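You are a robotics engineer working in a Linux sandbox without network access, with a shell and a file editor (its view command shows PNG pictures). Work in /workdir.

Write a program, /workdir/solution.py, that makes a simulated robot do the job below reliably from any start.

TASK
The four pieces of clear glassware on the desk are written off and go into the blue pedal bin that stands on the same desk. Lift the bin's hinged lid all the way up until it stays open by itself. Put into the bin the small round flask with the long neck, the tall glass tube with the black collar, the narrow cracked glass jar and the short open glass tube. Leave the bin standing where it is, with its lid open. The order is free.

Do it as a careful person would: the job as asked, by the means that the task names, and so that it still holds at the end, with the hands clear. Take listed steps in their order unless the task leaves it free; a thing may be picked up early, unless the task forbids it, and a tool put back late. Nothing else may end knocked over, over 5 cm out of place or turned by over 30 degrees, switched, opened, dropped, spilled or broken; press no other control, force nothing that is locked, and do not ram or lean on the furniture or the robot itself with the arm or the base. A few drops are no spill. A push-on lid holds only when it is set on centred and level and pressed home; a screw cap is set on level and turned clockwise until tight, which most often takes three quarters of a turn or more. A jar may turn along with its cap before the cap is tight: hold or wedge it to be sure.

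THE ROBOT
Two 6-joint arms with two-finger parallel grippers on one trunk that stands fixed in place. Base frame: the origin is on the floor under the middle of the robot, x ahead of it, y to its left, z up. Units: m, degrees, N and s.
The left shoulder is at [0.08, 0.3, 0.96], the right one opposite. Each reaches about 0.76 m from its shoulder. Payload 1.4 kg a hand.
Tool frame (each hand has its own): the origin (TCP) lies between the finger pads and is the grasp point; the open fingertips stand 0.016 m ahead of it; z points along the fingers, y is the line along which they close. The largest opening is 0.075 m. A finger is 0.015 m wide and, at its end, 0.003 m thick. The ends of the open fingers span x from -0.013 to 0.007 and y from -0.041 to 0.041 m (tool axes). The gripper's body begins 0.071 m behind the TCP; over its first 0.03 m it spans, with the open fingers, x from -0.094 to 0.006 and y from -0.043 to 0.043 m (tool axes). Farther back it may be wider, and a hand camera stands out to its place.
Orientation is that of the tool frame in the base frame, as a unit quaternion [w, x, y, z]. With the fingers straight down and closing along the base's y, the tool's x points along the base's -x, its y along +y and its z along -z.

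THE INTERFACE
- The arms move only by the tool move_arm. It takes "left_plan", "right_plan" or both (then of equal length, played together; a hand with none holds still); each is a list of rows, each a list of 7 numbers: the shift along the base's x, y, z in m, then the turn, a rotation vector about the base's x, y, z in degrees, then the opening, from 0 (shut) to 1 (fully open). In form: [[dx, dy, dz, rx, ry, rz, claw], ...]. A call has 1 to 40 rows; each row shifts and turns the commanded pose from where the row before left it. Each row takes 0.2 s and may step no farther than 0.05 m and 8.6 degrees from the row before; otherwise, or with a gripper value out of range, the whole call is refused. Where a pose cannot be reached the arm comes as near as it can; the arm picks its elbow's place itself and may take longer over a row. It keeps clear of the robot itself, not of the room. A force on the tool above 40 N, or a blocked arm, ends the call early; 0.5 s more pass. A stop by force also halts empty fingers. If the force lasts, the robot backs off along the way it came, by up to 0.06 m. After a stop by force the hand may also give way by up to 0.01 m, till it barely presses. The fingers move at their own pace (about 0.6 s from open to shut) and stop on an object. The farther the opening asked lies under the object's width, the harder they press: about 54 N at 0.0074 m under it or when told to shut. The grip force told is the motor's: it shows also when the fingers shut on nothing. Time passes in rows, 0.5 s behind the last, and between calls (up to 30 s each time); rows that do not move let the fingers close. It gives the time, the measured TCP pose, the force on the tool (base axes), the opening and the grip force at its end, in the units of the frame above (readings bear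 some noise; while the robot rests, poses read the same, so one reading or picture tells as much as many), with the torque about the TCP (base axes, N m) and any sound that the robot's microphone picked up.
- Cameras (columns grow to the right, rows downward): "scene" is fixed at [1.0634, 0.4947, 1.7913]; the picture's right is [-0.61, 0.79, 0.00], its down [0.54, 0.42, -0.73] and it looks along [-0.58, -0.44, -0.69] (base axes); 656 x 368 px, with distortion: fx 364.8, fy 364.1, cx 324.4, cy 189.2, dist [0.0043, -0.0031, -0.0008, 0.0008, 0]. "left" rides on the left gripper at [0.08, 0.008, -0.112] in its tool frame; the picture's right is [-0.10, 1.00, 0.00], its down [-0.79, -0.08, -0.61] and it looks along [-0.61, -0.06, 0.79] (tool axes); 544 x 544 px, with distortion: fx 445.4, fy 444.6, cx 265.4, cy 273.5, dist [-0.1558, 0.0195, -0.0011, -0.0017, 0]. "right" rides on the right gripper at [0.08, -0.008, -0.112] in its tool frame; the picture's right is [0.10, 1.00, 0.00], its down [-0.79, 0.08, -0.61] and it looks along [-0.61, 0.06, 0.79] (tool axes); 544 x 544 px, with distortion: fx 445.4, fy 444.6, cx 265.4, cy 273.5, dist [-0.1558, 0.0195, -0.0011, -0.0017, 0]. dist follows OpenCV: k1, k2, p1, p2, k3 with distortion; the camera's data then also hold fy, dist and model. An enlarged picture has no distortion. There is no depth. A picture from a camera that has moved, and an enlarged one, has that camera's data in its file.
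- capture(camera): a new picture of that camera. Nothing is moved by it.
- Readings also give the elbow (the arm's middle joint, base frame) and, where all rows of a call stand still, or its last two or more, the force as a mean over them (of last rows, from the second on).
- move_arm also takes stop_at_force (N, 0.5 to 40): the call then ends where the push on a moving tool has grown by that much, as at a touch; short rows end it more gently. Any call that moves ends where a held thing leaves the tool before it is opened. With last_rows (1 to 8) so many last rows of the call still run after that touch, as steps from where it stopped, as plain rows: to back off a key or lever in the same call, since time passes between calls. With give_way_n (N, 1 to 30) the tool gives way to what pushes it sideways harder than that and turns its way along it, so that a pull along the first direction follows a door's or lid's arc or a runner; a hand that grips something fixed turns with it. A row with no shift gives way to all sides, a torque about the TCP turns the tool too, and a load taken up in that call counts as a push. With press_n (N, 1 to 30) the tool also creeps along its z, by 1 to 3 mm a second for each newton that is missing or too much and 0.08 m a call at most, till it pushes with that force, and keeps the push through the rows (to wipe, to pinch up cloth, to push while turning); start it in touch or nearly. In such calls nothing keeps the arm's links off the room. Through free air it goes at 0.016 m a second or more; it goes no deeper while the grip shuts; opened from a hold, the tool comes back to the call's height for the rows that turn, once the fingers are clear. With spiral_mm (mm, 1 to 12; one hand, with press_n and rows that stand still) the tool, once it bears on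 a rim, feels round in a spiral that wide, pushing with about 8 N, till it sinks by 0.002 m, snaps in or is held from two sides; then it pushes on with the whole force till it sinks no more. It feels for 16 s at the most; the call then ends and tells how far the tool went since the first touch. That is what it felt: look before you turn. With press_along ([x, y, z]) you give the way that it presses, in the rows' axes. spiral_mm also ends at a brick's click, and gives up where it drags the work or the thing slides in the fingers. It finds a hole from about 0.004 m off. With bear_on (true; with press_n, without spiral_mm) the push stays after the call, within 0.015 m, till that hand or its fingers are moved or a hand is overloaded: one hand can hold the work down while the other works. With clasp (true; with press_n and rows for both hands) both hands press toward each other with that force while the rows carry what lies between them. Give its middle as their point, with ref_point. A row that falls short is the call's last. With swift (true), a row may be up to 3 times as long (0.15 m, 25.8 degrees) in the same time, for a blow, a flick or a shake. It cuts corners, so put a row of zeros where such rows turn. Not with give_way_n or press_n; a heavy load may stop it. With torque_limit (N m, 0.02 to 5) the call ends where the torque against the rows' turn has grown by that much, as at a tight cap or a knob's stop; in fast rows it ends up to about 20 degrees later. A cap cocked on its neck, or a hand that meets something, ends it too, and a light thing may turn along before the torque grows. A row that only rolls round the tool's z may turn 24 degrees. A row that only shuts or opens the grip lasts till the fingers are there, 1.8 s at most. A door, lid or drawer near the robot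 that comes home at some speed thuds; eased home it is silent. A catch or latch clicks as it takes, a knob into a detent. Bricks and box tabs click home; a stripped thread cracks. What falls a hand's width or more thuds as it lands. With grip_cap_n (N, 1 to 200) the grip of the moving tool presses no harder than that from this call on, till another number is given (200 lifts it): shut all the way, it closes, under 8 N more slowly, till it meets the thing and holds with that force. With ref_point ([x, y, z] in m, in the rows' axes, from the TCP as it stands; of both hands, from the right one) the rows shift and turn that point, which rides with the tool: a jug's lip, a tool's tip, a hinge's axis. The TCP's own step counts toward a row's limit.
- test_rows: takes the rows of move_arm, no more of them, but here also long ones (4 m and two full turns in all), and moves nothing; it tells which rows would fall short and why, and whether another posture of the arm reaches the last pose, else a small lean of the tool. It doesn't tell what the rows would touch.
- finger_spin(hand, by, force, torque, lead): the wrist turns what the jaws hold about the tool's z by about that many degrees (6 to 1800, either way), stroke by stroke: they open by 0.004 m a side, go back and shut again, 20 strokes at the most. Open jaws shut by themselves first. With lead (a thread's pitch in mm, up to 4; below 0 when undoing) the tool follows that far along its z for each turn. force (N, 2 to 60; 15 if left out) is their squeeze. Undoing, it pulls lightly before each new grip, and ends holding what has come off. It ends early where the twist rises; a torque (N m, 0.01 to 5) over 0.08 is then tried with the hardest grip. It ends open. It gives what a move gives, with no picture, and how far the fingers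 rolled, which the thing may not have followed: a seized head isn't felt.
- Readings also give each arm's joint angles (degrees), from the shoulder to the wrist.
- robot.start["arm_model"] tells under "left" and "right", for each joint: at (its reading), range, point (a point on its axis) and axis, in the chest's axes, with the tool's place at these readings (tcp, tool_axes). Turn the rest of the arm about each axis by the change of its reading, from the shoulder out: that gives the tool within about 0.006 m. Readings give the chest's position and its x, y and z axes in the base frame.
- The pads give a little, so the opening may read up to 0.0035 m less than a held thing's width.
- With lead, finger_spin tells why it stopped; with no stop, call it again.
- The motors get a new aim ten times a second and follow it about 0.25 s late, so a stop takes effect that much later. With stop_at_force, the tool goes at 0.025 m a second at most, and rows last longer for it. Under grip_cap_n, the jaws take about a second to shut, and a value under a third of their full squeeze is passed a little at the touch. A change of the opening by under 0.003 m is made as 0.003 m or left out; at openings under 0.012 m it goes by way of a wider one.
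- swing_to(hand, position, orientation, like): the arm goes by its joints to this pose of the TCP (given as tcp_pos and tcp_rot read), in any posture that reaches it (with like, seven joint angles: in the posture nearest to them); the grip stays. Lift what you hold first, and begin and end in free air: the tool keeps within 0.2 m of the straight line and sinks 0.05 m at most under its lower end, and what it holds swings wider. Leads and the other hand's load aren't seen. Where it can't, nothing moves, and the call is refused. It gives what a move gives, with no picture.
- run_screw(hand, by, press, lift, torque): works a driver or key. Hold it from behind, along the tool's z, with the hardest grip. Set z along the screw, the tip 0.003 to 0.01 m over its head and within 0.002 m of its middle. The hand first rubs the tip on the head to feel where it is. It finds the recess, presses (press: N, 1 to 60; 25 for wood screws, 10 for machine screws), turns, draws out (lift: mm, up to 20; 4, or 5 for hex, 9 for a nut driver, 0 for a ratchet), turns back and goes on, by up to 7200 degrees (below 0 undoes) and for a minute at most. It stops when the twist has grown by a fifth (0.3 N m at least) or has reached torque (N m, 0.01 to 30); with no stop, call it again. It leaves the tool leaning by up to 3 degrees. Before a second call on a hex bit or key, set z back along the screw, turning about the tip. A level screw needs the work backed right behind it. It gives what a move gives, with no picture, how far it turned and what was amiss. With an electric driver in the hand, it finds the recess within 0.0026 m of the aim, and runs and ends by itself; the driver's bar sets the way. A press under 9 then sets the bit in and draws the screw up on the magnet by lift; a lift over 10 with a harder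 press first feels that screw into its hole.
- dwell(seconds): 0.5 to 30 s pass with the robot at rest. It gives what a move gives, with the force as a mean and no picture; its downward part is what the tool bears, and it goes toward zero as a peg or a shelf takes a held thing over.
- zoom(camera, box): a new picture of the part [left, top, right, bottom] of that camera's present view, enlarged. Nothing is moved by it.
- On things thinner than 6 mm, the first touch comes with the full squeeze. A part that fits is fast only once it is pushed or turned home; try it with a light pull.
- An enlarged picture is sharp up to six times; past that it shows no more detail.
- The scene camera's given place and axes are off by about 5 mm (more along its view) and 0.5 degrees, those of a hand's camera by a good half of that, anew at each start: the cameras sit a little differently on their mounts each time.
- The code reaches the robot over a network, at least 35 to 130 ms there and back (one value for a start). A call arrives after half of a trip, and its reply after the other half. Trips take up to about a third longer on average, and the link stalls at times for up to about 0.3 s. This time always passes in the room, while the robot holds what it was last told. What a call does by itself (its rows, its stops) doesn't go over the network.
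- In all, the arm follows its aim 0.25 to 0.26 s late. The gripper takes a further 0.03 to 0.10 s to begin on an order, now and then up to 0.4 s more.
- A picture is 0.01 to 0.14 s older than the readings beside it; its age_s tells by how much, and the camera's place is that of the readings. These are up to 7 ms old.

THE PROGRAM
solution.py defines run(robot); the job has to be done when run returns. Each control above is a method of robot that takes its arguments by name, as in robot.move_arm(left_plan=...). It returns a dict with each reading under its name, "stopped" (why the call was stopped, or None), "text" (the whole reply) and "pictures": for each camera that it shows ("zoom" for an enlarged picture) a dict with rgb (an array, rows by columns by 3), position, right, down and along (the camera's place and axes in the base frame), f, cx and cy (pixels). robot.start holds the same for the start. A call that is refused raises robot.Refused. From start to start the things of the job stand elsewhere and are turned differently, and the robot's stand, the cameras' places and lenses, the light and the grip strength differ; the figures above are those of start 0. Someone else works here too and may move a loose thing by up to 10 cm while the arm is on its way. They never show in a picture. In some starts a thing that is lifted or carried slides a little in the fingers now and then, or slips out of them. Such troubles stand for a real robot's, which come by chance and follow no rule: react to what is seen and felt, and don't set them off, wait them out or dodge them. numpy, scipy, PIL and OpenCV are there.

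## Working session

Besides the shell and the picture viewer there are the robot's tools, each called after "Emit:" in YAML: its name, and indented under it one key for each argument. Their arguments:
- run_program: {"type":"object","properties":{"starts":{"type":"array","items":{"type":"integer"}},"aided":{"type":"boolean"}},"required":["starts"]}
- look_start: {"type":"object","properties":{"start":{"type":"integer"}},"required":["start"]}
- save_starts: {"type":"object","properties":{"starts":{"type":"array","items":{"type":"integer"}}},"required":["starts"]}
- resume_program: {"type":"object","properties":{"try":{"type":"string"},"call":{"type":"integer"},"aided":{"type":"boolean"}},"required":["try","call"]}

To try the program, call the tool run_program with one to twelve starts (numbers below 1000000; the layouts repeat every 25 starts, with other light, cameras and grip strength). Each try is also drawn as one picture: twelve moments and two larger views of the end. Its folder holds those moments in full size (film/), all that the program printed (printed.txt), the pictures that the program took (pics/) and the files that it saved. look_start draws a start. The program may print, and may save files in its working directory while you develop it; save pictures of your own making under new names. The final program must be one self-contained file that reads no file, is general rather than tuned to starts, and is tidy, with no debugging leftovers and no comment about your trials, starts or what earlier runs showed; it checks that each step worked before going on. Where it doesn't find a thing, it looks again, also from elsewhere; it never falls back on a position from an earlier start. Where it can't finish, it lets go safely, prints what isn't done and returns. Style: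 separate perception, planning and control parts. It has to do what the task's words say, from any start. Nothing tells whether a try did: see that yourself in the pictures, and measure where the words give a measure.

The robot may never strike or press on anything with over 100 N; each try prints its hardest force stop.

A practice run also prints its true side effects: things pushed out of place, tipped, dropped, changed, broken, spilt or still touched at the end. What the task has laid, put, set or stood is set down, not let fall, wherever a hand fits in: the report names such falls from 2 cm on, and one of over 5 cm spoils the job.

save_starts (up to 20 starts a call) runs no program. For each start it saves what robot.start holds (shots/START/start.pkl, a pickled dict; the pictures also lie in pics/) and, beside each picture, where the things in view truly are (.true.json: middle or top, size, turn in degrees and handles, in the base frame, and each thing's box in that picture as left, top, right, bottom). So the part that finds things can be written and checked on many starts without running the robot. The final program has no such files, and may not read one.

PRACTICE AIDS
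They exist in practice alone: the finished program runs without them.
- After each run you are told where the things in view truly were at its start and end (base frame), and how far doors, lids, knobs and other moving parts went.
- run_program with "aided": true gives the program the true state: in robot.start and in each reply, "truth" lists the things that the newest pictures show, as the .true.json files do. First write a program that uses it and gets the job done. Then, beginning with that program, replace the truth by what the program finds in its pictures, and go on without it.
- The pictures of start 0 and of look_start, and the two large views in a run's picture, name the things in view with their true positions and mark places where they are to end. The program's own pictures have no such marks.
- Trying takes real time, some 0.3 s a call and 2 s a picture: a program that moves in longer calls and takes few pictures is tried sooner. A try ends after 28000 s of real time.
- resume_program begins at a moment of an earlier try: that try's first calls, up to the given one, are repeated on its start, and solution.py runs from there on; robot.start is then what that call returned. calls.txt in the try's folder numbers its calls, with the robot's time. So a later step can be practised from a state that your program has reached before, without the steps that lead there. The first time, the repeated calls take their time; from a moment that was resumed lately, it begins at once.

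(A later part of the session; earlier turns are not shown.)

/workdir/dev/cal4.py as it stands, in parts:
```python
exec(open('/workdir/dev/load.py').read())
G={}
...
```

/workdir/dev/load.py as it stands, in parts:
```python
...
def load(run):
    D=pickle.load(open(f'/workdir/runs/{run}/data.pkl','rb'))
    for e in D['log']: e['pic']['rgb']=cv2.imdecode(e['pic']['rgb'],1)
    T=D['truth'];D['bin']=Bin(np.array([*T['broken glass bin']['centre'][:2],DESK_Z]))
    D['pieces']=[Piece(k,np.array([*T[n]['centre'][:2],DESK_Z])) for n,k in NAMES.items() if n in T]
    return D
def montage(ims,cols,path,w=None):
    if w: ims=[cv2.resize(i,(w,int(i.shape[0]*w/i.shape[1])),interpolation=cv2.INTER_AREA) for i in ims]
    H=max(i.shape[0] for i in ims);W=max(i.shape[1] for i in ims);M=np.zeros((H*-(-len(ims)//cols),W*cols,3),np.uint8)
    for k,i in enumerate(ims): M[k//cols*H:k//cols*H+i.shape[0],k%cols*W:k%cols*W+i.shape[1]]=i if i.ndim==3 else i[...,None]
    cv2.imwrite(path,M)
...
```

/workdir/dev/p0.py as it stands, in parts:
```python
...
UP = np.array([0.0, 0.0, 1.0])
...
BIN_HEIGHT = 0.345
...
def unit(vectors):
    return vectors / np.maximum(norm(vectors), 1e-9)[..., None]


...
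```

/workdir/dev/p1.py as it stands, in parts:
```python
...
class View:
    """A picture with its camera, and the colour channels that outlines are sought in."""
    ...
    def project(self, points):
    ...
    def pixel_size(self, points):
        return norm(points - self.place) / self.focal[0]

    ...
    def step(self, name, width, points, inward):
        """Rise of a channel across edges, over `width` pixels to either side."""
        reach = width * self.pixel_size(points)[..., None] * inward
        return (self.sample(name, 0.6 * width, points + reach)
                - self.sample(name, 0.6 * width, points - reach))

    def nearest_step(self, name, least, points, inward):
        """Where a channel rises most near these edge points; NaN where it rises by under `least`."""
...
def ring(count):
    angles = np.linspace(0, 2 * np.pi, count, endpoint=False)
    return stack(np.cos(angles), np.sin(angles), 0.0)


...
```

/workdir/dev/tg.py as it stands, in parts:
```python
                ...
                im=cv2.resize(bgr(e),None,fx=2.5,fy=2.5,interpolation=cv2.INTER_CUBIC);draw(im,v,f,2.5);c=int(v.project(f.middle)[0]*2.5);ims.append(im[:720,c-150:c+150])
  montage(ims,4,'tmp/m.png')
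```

```bash
cd /workdir; cat runs/016_start3/printed.txt | head -90 | cut -c1-150
```

```text
Bin(foot=array([0.574, 0.013, 0.73 ]), heading=np.float64(0.6034443072801083), lid=94.0) {'left': array([ 0.001, -0.003, -0.002]), 'right': array([-0.
[0.591, 0.002, 0.902]
True (np.int64(35), np.int64(35), np.int64(43)) [ 0.249  0.107  0.422  2.631 -0.84   0.448] [0.581 0.002 0.73 ]
True (np.int64(27), np.int64(27), np.int64(33)) [ 0.06   0.224  0.415  2.596 -1.507  0.297] [0.584 0.005 0.73 ]
True (np.int64(34), np.int64(34), np.int64(45)) [-0.097  0.12   0.377  3.064 -1.361  0.247] [0.582 0.006 0.73 ]
True (np.int64(34), np.int64(34), np.int64(45)) [-0.097  0.12   0.377  3.064 -1.361  0.247] [0.582 0.006 0.73 ]
True (np.int64(34), np.int64(34), np.int64(45)) [-0.097  0.12   0.377  3.064 -1.361  0.247] [0.582 0.006 0.73 ]
plan 0 110 0.022192337675168816 -0.007977754873643016 [-30.631  66.599  29.424  69.887   7.396 113.504]
0 0 err [ 0.  3. -3.] lead [-1. -2. -1.] z 1.199 gap [43 17 42] [ 6. 10. 13.] bin [0. 0.] [3.2, -0.9, 2.8]
0 2 err [ 3. -1. -5.] lead [-4. -0.  4.] z 1.214 gap [43 17 42] [ 8. 18. 21.] bin [0. 0.] [5.1, -3.0, 5.0]
0 4 err [-2.  1.  7.] lead [-2. -1. -3.] z 1.232 gap [43 17 24] [19. 24. 28.] bin [0. 0.] [4.6, -1.2, 3.1]
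0 6 err [-3.  2.  2.] lead [ 1. -3. -5.] z 1.232 gap [43 42 17] [17. 31. 32.] bin [0. 0.] [-3.3, 3.0, -4.6]
0 8 err [2. 0. 1.] lead [-1. -3. -5.] z 1.228 gap [43 42 41] [ 7. 24. 34.] bin [0. 0.] [-2.7, 1.8, -4.1]
0 10 err [  3.  -1. -10.] lead [-4. -2.  5.] z 1.215 gap [43 42 41] [ 4. 25. 37.] bin [0. 0.] [5.3, -2.8, 2.5]
0 12 err [-0. -1. -3.] lead [-5. -1.  8.] z 1.205 gap [43 42 41] [ 8. 29. 39.] bin [0. 0.] [1.6, -1.3, 1.2]
0 14 err [-3.  1.  9.] lead [-1. -1. -1.] z 1.200 gap [43 42 41] [11. 32. 42.] bin [0. 0.] [3.3, -2.1, 3.3]
0 16 err [-3. -1.  5.] lead [ 2. -0. -5.] z 1.180 gap [43 42 41] [16. 37. 47.] bin [0. 0.] [4.7, -4.1, 5.2]
0 18 err [ 1. -0.  2.] lead [ 0.  0. -7.] z 1.161 gap [43 42 41] [17. 38. 48.] bin [0. 0.] [-1.1, -0.7, 1.1]
0 20 err [-2.  0. -1.] lead [ 2.  0. -6.] z 1.142 gap [43 42 41] [19. 40. 50.] bin [0. 0.] [0.5, 0.4, 1.3]
0 22 err [1. 0. 4.] lead [  1.  -0. -10.] z 1.130 gap [43 42 23] [19. 41. 46.] bin [0. 0.] [-5.7, 2.5, -2.0]
0 26 err [-0. -1. -1.] lead [ 1.  1. -7.] z 1.091 gap [23 43 30] [14. 22. 27.] bin [0. 0.] [-5.9, 3.6, -3.1]
0 28 err [-0.  1. -2.] lead [ 1. -0. -5.] z 1.071 gap [23 30 43] [10. 12. 21.] bin [0. 0.] [1.9, -1.9, 2.2]
0 30 err [ 0. -0.  3.] lead [ 1.  0. -8.] z 1.056 gap [30 23 43] [ 8. 17. 20.] bin [0. 0.] [-6.2, 3.2, -1.9]
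0 32 err [1. 1. 2.] lead [ -0.  -0. -11.] z 1.032 gap [30 23 33] [ 8. 19. 19.] bin [0. 0.] [1.4, -1.4, 2.1]
0 34 err [ 1. -0. -7.] lead [-1. -0. -3.] z 0.999 gap [30 34 33] [11. 13. 21.] bin [0. 0.] [1.5, -1.3, 0.8]
0 36 err [0. 0. 4.] lead [-2. -0. -7.] z 0.985 gap [30 34 43] [10. 12. 15.] bin [0. 0.] [-9.3, 4.5, -2.8]
0 38 err [-0.  1.  2.] lead [ -1.  -2. -10.] z 0.959 gap [43 30 34] [ 7.  8. 12.] bin [0. 0.] [-5.8, 3.5, 0.7]
0 40 err [-2. -3. -8.] lead [ 0.  1. -2.] z 0.903 gap [30 46 43] [3. 5. 7.] bin [0. 0.] [9.3, -6.0, 1.3]
0 42 err [ 6. -8. 28.] lead [ -5.   9. -31.] z 0.895 gap [30 23 43] [-2.  2.  3.] bin [0. 0.] [5.9, -4.7, 5.4]
plan 60 50 0.0294697779629286 -0.00987175875440923 [-30.154  66.27   30.616  58.925  26.948  59.663]
60 0 err [ 0. -0. -4.] lead [-1.  1. -2.] z 1.171 gap [43 42 41] [14. 38. 50.] bin [0. 0.] [0.4, -0.7, 1.8]
60 2 err [-0.  1.  3.] lead [-0. -0. -5.] z 1.168 gap [43 42 41] [13. 37. 49.] bin [0. 0.] [-5.4, 3.4, -4.5]
60 4 err [ 0.  0. -2.] lead [-1. -1. -2.] z 1.153 gap [43 42 41] [14. 38. 50.] bin [0. 0.] [4.6, -3.9, 5.9]
60 6 err [-0.  1.  3.] lead [-0. -1. -5.] z 1.149 gap [43 42 41] [14. 38. 51.] bin [0. 0.] [-4.6, 2.5, -3.4]
60 8 err [ 0. -0. -2.] lead [-0. -1. -3.] z 1.136 gap [43 42 41] [15. 40. 53.] bin [0. 0.] [2.9, -1.5, 1.8]
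60 10 err [ 0. -1.  5.] lead [-0.  0. -8.] z 1.135 gap [43 42 41] [16. 41. 53.] bin [0. 0.] [1.5, -2.2, 3.0]
60 12 err [  1.  -1. -17.] lead [-1.  1.  9.] z 1.105 gap [43 42  3] [16. 41. 43.] bin [0. 0.] [8.4, -5.6, 4.2]
60 14 err [-1. -0. 11.] lead [ 0.  1. -2.] z 1.126 gap [43 42  3] [17. 42. 54.] bin [0. 0.] [-2.5, 0.8, -1.5]
60 16 err [ 0. -0.  6.] lead [-0.  2. -8.] z 1.113 gap [43 42  3] [17. 42. 47.] bin [0. 0.] [-8.6, 3.9, -3.6]
60 18 err [-0.  0. -7.] lead [ 0.  1. -1.] z 1.093 gap [43  3 42] [16. 41. 42.] bin [0. 0.] [4.1, -2.5, 1.8]
60 20 err [-1.  1.  4.] lead [ 1.  0. -5.] z 1.098 gap [43  3 42] [17. 42. 42.] bin [0. 0.] [2.5, -2.7, 1.8]
60 22 err [ 2. -1.  4.] lead [-1.  1. -8.] z 1.092 gap [43  3 55] [16. 39. 43.] bin [0. 0.] [-6.5, 2.8, -3.0]
60 24 err [-1.  1.  1.] lead [-0. -0. -9.] z 1.081 gap [43 42  3] [11. 38. 39.] bin [0. 0.] [-9.8, 5.0, -5.3]
60 26 err [ -1.   0. -10.] lead [ 1. -0.  1.] z 1.062 gap [43 42 11] [ 7. 31. 31.] bin [0. 0.] [-5.0, 2.0, -2.0]
60 28 err [ 1. -1.  4.] lead [ 0.  1. -3.] z 1.063 gap [43 11 15] [11. 34. 34.] bin [0. 0.] [-4.5, 3.2, -1.7]
60 30 err [-0.  1.  4.] lead [ 1. -0. -7.] z 1.050 gap [43 15 21] [10. 27. 30.] bin [0. 0.] [-7.1, 3.0, -2.8]
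60 32 err [ 0. -1. -5.] lead [ 0.  1. -2.] z 1.027 gap [43 21 23] [11. 20. 20.] bin [0. 0.] [-0.5, 0.5, 0.2]
60 34 err [-0.  0.  6.] lead [ 1.  1. -9.] z 1.024 gap [43 23 53] [ 8. 19. 22.] bin [0. 0.] [-0.8, -1.1, 0.8]
60 36 err [ 1. -0. -9.] lead [-0.  1.  0.] z 0.986 gap [23 43 30] [ 5.  9. 10.] bin [0. 0.] [-3.2, 0.7, -0.8]
60 38 err [-1.  0.  3.] lead [ 0.  1. -3.] z 0.974 gap [43 23 30] [ 6.  7. 13.] bin [0. 0.] [-8.7, 3.6, -1.8]
60 40 err [2. 1. 3.] lead [-1. -0. -6.] z 0.921 gap [43 23 30] [1. 3. 9.] bin [0. 0.] [0.4, -0.3, 0.9]
60 42 err [ 19. -10.  36.] lead [-19.   9. -44.] z 0.905 gap [23 43 30] [-1.  3.  6.] bin [0. 0.] [-1.1, 1.6, -1.1]
plan 0 110 0.0122634407752652 -0.02489231397198582 [-30.198  66.102  31.833  70.348   8.561 111.94 ]
0 0 err [ 2.  2. -1.] lead [-0. -1. -3.] z 1.194 gap [41 24 40] [-2. -1.  4.] bin [0. 0.] [-4.3, 2.2, -4.2]
0 2 err [ 2.  1. -2.] lead [-2. -2. -1.] z 1.207 gap [24 41 17] [1. 4. 7.] bin [0. 0.] [-0.8, 0.3, -0.3]
0 4 err [-1.  1.  3.] lead [-1. -4. -4.] z 1.216 gap [24 17 41] [3. 9. 9.] bin [0. 0.] [-2.3, 1.9, -3.4]
0 6 err [ 1.  0. -6.] lead [-2. -4.  2.] z 1.212 gap [41 42 24] [3. 4. 6.] bin [0. 0.] [2.0, -0.2, 0.6]
0 8 err [-1. -1.  7.] lead [-1. -3. -6.] z 1.226 gap [42 43 24] [ 7.  9. 10.] bin [0. 0.] [-2.8, 3.1, -3.0]
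0 10 err [ 0. -1. -4.] lead [-1. -2. -2.] z 1.215 gap [42 41 43] [-5. -1.  1.] bin [0. 0.] [-1.6, 1.3, -2.2]
0 12 err [-1.  5. 32.] lead [  1.  -7. -33.] z 1.211 gap [43 42 41] [-19.   5.  17.] bin [1. 1.] [-7.0, 2.5, 0.1]
plan 60 50 0.019362676888689423 -0.015368862045971404 [-30.698  66.547  31.533  61.227  23.089  66.246]
60 0 err [-0. -0.  1.] lead [ 1.  1. -5.] z 1.173 gap [43 42 38] [ 7. 29. 37.] bin [0. 0.] [-3.1, 2.0, -3.1]
60 2 err [-1.  1.  2.] lead [ 1. -0. -7.] z 1.163 gap [43 42 38] [ 7. 29. 37.] bin [0. 0.] [-7.5, 4.6, -4.7]
60 4 err [ 3. -1. -7.] lead [-2.  1.  0.] z 1.143 gap [43 42 46] [10. 32. 38.] bin [0. 0.] [5.3, -3.7, 1.7]
60 6 err [  2.  -1. -10.] lead [-4.  2. 10.] z 1.130 gap [43 42 45] [10. 33. 37.] bin [0. 0.] [8.1, -5.5, 3.6]
60 8 err [-3.  2. 16.] lead [ 0. -1. -6.] z 1.145 gap [43 42 46] [ 8. 30. 37.] bin [0. 0.] [-6.8, 3.2, -3.8]
60 10 err [-1. -1. -2.] lead [ 1.  0. -3.] z 1.116 gap [43 44 42] [12. 33. 35.] bin [0. 0.] [-4.4, 2.0, -1.1]
60 12 err [ 1. -1.  4.] lead [ 1.  1. -7.] z 1.112 gap [43 44 55] [12. 31. 32.] bin [0. 0.] [-4.4, 3.2, -1.7]
60 14 err [ 0. -1. -6.] lead [ 0.  1. -1.] z 1.092 gap [43 55 44] [13. 27. 28.] bin [0. 0.] [-7.3, 5.0, -3.4]
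60 16 err [-1.  0.  9.] lead [  1.   1. -10.] z 1.096 gap [43 55 44] [13. 27. 28.] bin [0. 0.] [-5.9, 3.1, -3.5]
60 18 err [  2.  -0. -22.] lead [-1.  1. 13.] z 1.054 gap [43 54 55] [ 2. 22. 22.] bin [0. 0.] [10.0, -5.4, 3.5]
60 20 err [-1.  1. 14.] lead [ 0. -0. -1.] z 1.079 gap [43 55 54] [ 9. 23. 25.] bin [0. 0.] [-2.2, 0.9, -1.1]
60 22 err [-0. -1.  0.] lead [ 1.  1. -2.] z 1.054 gap [43 54 55] [ 4. 22. 23.] bin [0. 0.] [-7.1, 5.2, -2.6]
60 24 err [ 0. -1. -6.] lead [0. 2. 4.] z 1.035 gap [43 15 54] [ 5. 20. 20.] bin [0. 0.] [8.9, -5.5, 2.9]
60 26 err [-1.  1.  5.] lead [ 1.  1. -1.] z 1.033 gap [43 54 53] [ 4. 18. 19.] bin [0. 0.] [-1.2, 0.6, -0.9]
60 28 err [ 3. -1. -1.] lead [-1.  2.  1.] z 1.013 gap [43 23 53] [ 5.  9. 17.] bin [0. 0.] [5.2, -1.6, 2.1]
60 30 err [2. 0. 9.] lead [-4.  1. -8.] z 1.010 gap [43 23 53] [ 3.  7. 14.] bin [0. 0.] [5.4, -3.1, 2.5]
60 32 err [ -2.   2. -10.] lead [-2. -1.  3.] z 0.974 gap [23 43 30] [1. 2. 5.] bin [0. 0.] [9.8, -4.8, 2.0]
60 34 err [-1.  1. -4.] lead [-1. -2.  7.] z 0.964 gap [43 23 30] [1. 2. 6.] bin [0. 0.] [6.2, -3.8, 0.7]
60 36 err [1. 1. 7.] lead [-1. -3. -0.] z 0.957 gap [43 23 30] [1. 1. 6.] bin [0. 0.] [-3.3, 1.6, -1.9]
60 38 err [ -0.   1. -11.] lead [-1. -3. 11.] z 0.922 gap [43 23 30] [1. 1. 6.] bin [0. 0.] [9.9, -6.2, 0.9]
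60 40 err [11. -6. 24.] lead [-12.   2. -13.] z 0.917 gap [23 43 30] [-0.  1.  4.] bin [-1.  0.] [1.3, 0.0, -1.4]
Traceback (most recent call last):
  File "solution.py", line 1314, in run
    arm.travel(world(h),d.path[0]);keep('entry',eyes.hand_view(arm),foot=eyes.bin.foot);probe(d.path,f'{sl}',Body(h,.035))
                                                                                        ~~~~~^^^^^^^^^^^^^^^^^^^^^^^^^^^^^
```

View /workdir/runs/016_start3/film.png

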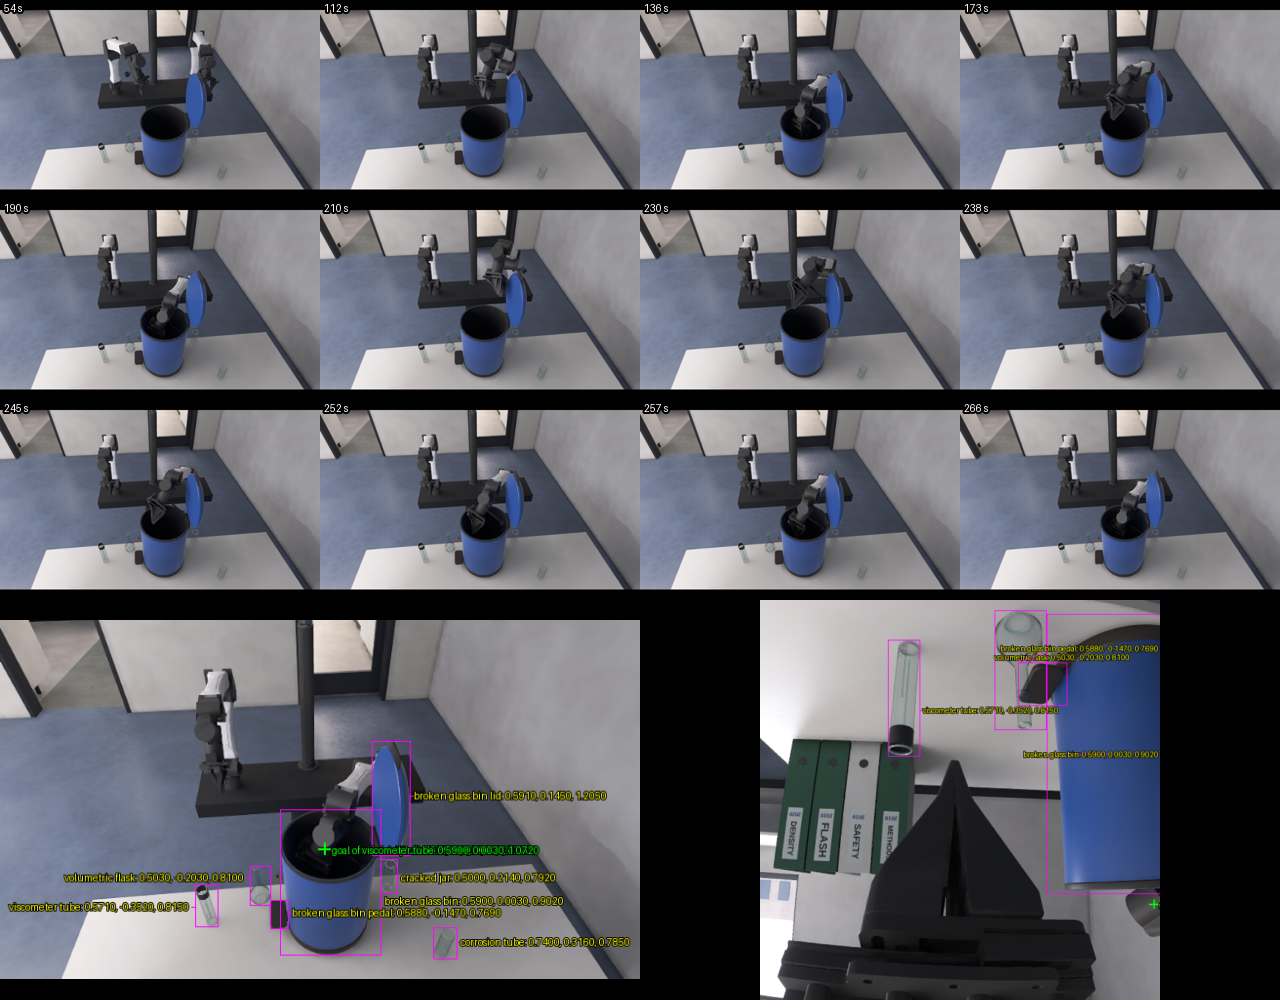

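```bash
cd /workdir; cat >> dev/load.py <<'E'
def views(run):
    L=pickle.load(open(f'/workdir/runs/{run}/log.pkl','rb'))
    for e in L:
        if 'view' in e:
            v=View.__new__(View);v.__dict__=e['view']
            if v.rgb.ndim<3: v.rgb=cv2.imdecode(v.rgb,1)
            v.rgb=v.rgb.astype(np.float32);e['view']=v
    return L
def dots(im,v,P,col=(0,0,255),r=1,S=1):
    for u in v.project(P): cv2.circle(im,tuple(((u+.5)*S-.5).round().astype(int).tolist()),r,col,-1)
def img(v): return np.ascontiguousarray(v.rgb[...,::-1].astype(np.uint8))
E
cat > dev/t.py <<'E'
exec(open('/workdir/dev/load.py').read())
ims=[]
for e in views('016_start3'):
    v=e['view'];im=(255*(img(v)/255.)**.6).astype(np.uint8);dots(im,v,e['foot']+BIN_HEIGHT*UP+.1225*ring(90),r=2);cv2.putText(im,e['tag'],(5,390),0,1,(0,255,0),2);ims.append(im[:410])
montage(ims[:12],4,'tmp/m.png',400)
E
python3 dev/t.py
```

```text
(no output)
```

View /workdir/tmp/m.png

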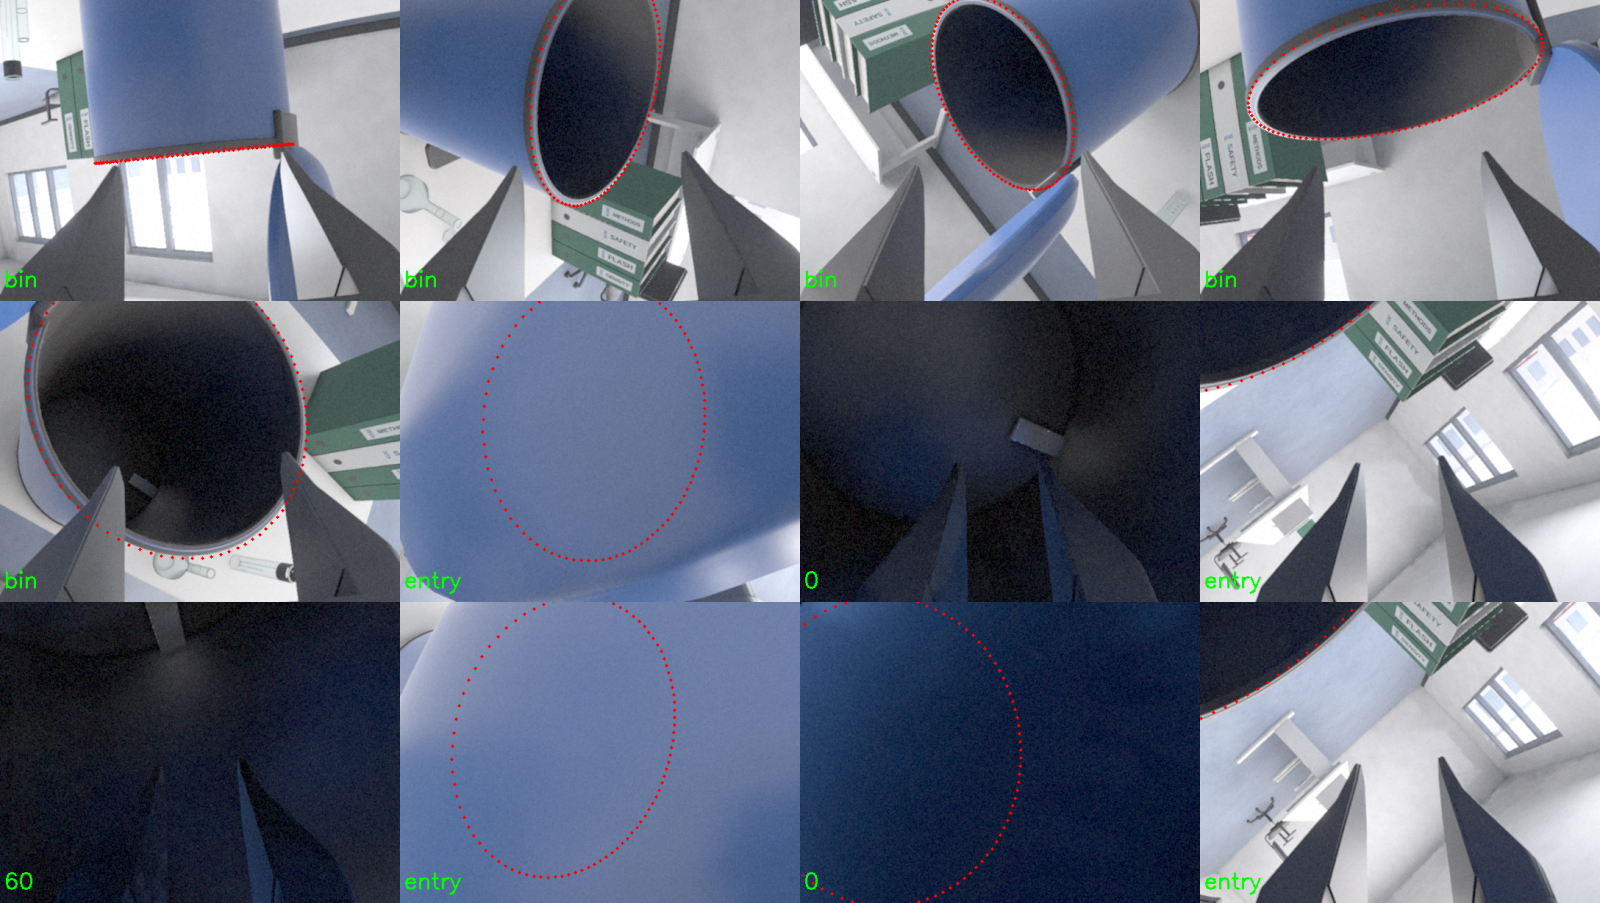

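```bash
cd /workdir; cat > dev/t.py <<'E'
exec(open('/workdir/dev/load.py').read())
from scipy.optimize import least_squares
L=views('016_start3');ims=[]
for i in(1,2,3,4):
    e=L[i];v=e['view'];c=e['foot']+BIN_HEIGHT*UP;R=ring(72);x=np.array([0,0,0,.113])
    for it in range(4):
        P=c+x[:3]+x[3]*R;N=unit(np.cross(P-v.place,np.cross(UP,R)));N*=-np.sign((N*R).sum(1))[:,None]
        E=v.nearest_step('shade',.25,P,N);ok=np.isfinite(E[:,0])
        r=least_squares(lambda x:np.r_[(((E-c-x[:3]-x[3]*R)*N).sum(1)/v.pixel_size(P))[ok],x[:3]/(.002 if i<3 else .01),(x[3]-.113)/.01],x,x_scale=.001,loss='soft_l1');x=r.x
    print(i,ok.sum(),(x*1000).round(1),np.median(np.abs(r.fun)).round(2),np.nanmedian(v.step('shade',2,P,N)),v.place-c)
    im=cv2.resize((255*(img(v)/255.)**.6).astype(np.uint8),None,fx=2,fy=2,interpolation=cv2.INTER_CUBIC);dots(im,v,P,r=2,S=2);dots(im,v,c+x[:3]+.1225*R,(0,255,0),r=2,S=2)
    if i in(2,4): ims.append(im[:760,:900])
montage(ims,2,'tmp/m.png',800)
E
python3 dev/t.py
```

```text
1 57 [ -0.3  -0.2  -0.4 113.8] 0.26 1.3652889 [-0.298  0.095  0.166]
2 65 [  0.   -0.2   0.2 114.2] 0.24 1.2375423 [-0.321  0.119  0.224]
3 69 [ -0.2   1.1   2.  115.8] 0.76 0.93672895 [-0.27   0.057  0.101]
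4 42 [  1.3   3.    1.  114.9] 0.51 0.8517978 [-0.137  0.064  0.215]
```

View /workdir/tmp/m.png

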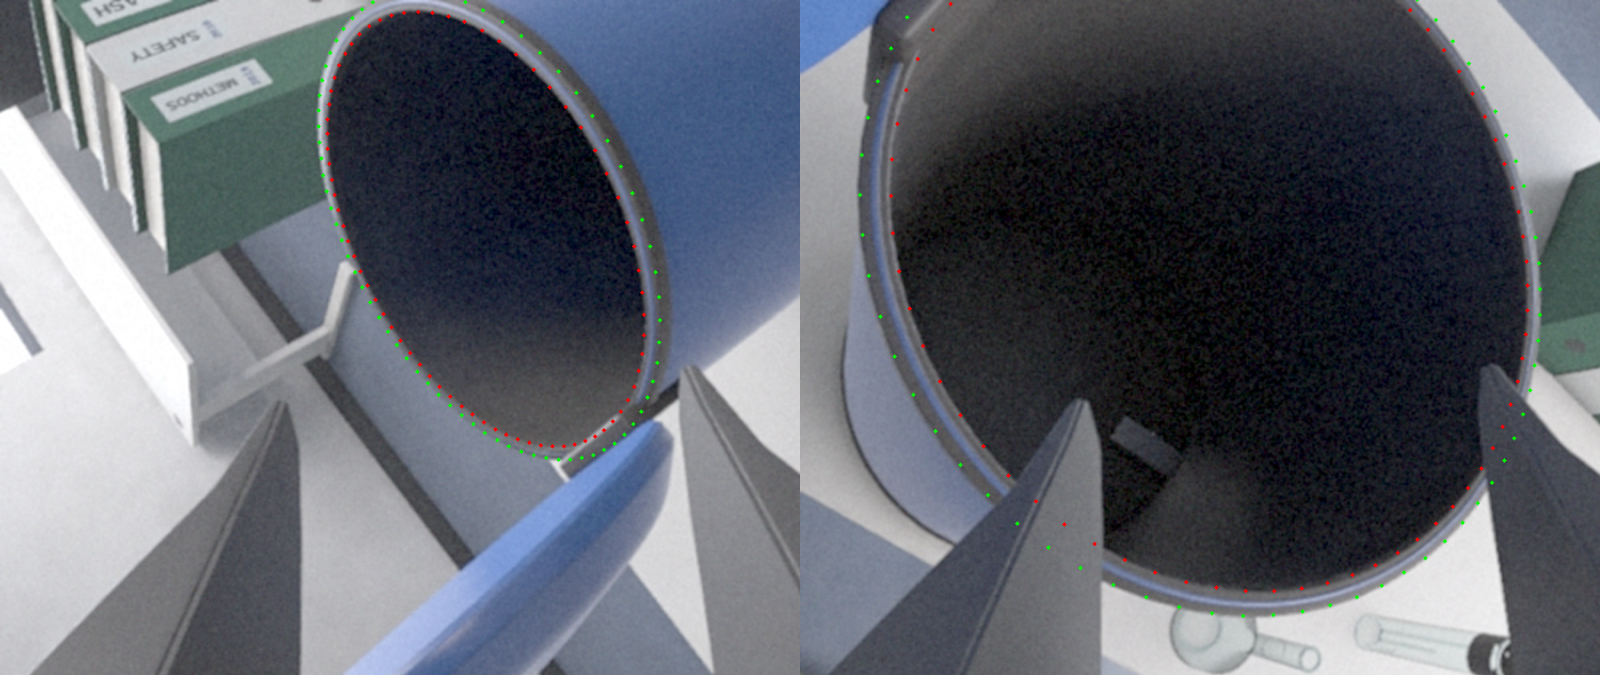

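```bash
cd /workdir; wc -l dev/*.py; cat dev/p0.py
```

```text
    67 dev/base.py
    54 dev/cal.py
    34 dev/cal2.py
    20 dev/cal3.py
    19 dev/cal4.py
    34 dev/cal5.py
    32 dev/collect.py
    44 dev/deep.py
    51 dev/deep2.py
    23 dev/e1.py
    20 dev/e2.py
    20 dev/e3.py
    24 dev/fing.py
    54 dev/load.py
    17 dev/ov.py
   162 dev/p0.py
   359 dev/p1.py
    85 dev/p1b.py
   589 dev/p2.py
   483 dev/p2_old.py
    85 dev/p3.py
   210 dev/p3_old.py
    13 dev/t.py
    17 dev/tg.py
    24 dev/tp.py
    26 dev/truth_eyes.py
    35 dev/x.py
  2601 total
"""Open the pedal bin's lid and put the four pieces of glassware into the bin.

The file has four parts: shared models, perception, planning and control.
Lengths are in metres and angles in degrees, in the robot's base frame.
"""
from dataclasses import dataclass, field, replace

import cv2
import numpy as np
from scipy.spatial.transform import Rotation, Slerp

# ----------------------------------------------------------------------------
# Shared models
# ----------------------------------------------------------------------------

HANDS = ("left", "right")
UP = np.array([0.0, 0.0, 1.0])
DESK_Z = 0.73
MAX_OPENING = 0.075

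# The bin in its own frame: origin under its middle, hinge towards +y.
BIN_RADIUS = 0.125
BODY_RADIUS = 0.1215
PLINTH_TOP = 0.025
BAND_FOOT = 0.337
MOUTH_RADIUS = 0.114
BIN_HEIGHT = 0.345
BIN_FLOOR = 0.023
DEPTH_WEIGHT=0.005;WANTED_GAP=0.010
HINGE = np.array([0.0, 0.125, 0.349])
LID_RADIUS = 0.126
LID_RINGS = ((0.126, 0.0), (0.124, 0.008), (0.10, 0.02), (0.06, 0.028))     # radius, height
LID_STOP = 94.0
TAB_END = 0.273             # from the hinge to the free edge of the lid's tab

RNG = np.random.default_rng(0)


class Failed(Exception):
    """A step did not work; the message says which."""


@dataclass(frozen=True)
class Kind:
    """A piece of glassware as a solid of revolution."""
    name: str
    profile: tuple          # (height, radius) from the foot to the mouth
    collar: tuple = ()      # heights between which it is black

    @property
    def length(self):
        return self.profile[-1][0]

    @property
    def rims(self):
        """Height and radius of the thick rings at the foot and the mouth."""
        return (0.002, self.radius(0.0) - 0.0014), (self.length - 0.001, self.radius(self.length) - 0.0009)

    def radius(self, height):
        return np.interp(height, *zip(*self.profile))


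FLASK = Kind("flask", ((0.0, 0.019), (0.012, 0.029), (0.038, 0.0305), (0.0745, 0.0076), (0.16, 0.0076)))
TALL_TUBE = Kind("tall tube with the collar", ((0.0, 0.0155), (0.17, 0.0155)), (0.14, 0.165))
JAR = Kind("cracked jar", ((0.0, 0.0174), (0.125, 0.0174)))
SHORT_TUBE = Kind("short tube", ((0.0, 0.0174), (0.11, 0.0174)))
KINDS = (FLASK, TALL_TUBE, JAR, SHORT_TUBE)


@dataclass(frozen=True, eq=False)
class Piece:
    kind: Kind
    foot: np.ndarray
    axis: np.ndarray = field(default_factory=UP.copy)

    def at(self, height):
        return self.foot + np.multiply.outer(height, self.axis)

    @property
    def middle(self):
        return self.at(self.kind.length / 2)

    @property
    def upright(self):
        return self.axis[2] > 0.7

    def moved(self, shift, turn=np.eye(3)):
        return replace(self, foot=turn @ self.foot + shift, axis=turn @ self.axis)

    def spheres(self):
        """Centres and radii of balls that fill the piece."""
        ends = self.kind.radius([0.0, self.kind.length]) / 2
        heights = np.linspace(ends[0], self.kind.length - ends[1], 9)
        return self.at(heights), self.kind.radius(heights) + 0.001


@dataclass(frozen=True, eq=False)
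class Bin:
    foot: np.ndarray
    heading: float = 0.0
    lid: float = 0.0

    def to_base(self, local):
        return self.foot + apply(turn_about(2, self.heading), local)

    def to_local(self, points):
        return (points - self.foot) @ turn_about(2, self.heading)


def lid_to_bin(points, angle):
    """Lid frame (origin on the hinge, as the bin's when shut) to bin frame."""
    return HINGE + apply(turn_about(0, -np.asarray(angle)), points)


def norm(vectors):
    return np.sqrt(np.einsum("...i,...i", vectors, vectors))


def unit(vectors):
    return vectors / np.maximum(norm(vectors), 1e-9)[..., None]


def apply(turns, vectors):
    return np.einsum("...ij,...j->...i", turns, vectors)


def stack(*parts):
    return np.stack(np.broadcast_arrays(*parts), axis=-1)


def turn_about(axis, angle):
    """Rotation matrices about the coordinate axis 0, 1 or 2."""
    angle = np.radians(angle)
    i, j = (axis + 1) % 3, (axis + 2) % 3
    turns = np.zeros(np.shape(angle) + (3, 3))
    turns[..., axis, axis] = 1.0
    turns[..., i, i] = turns[..., j, j] = np.cos(angle)
    turns[..., j, i] = np.sin(angle)
    turns[..., i, j] = -np.sin(angle)
    return turns


def minimise(cost, mean, spread, size=160, rounds=14, first=None):
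    """Evolution strategy for a cost that takes a batch of parameter rows."""
    mean = np.array(mean, float)
    covariance = np.diag(np.square(spread).astype(float))
    weights = np.log(size // 6 + 0.5) - np.log(np.arange(1, size // 6 + 1))
    weights /= weights.sum()
    best, lowest = mean, np.inf
    for count in [first or size] + [size] * (rounds - 1):
        root = np.linalg.cholesky(covariance + 1e-14 * np.eye(len(mean)))
        trials = mean + RNG.standard_normal((count, len(mean))) @ root.T
        trials[0] = best
        costs = np.concatenate([cost(trials[i:i + 400]) for i in range(0, count, 400)])
        order = np.argsort(costs)[:len(weights)]
        best, lowest = trials[order[0]], costs[order[0]]
        mean = weights @ trials[order]
        offsets = trials[order] - mean
        covariance = 0.35 * covariance + 0.85 * (offsets.T * weights) @ offsets
    return best, lowest
```

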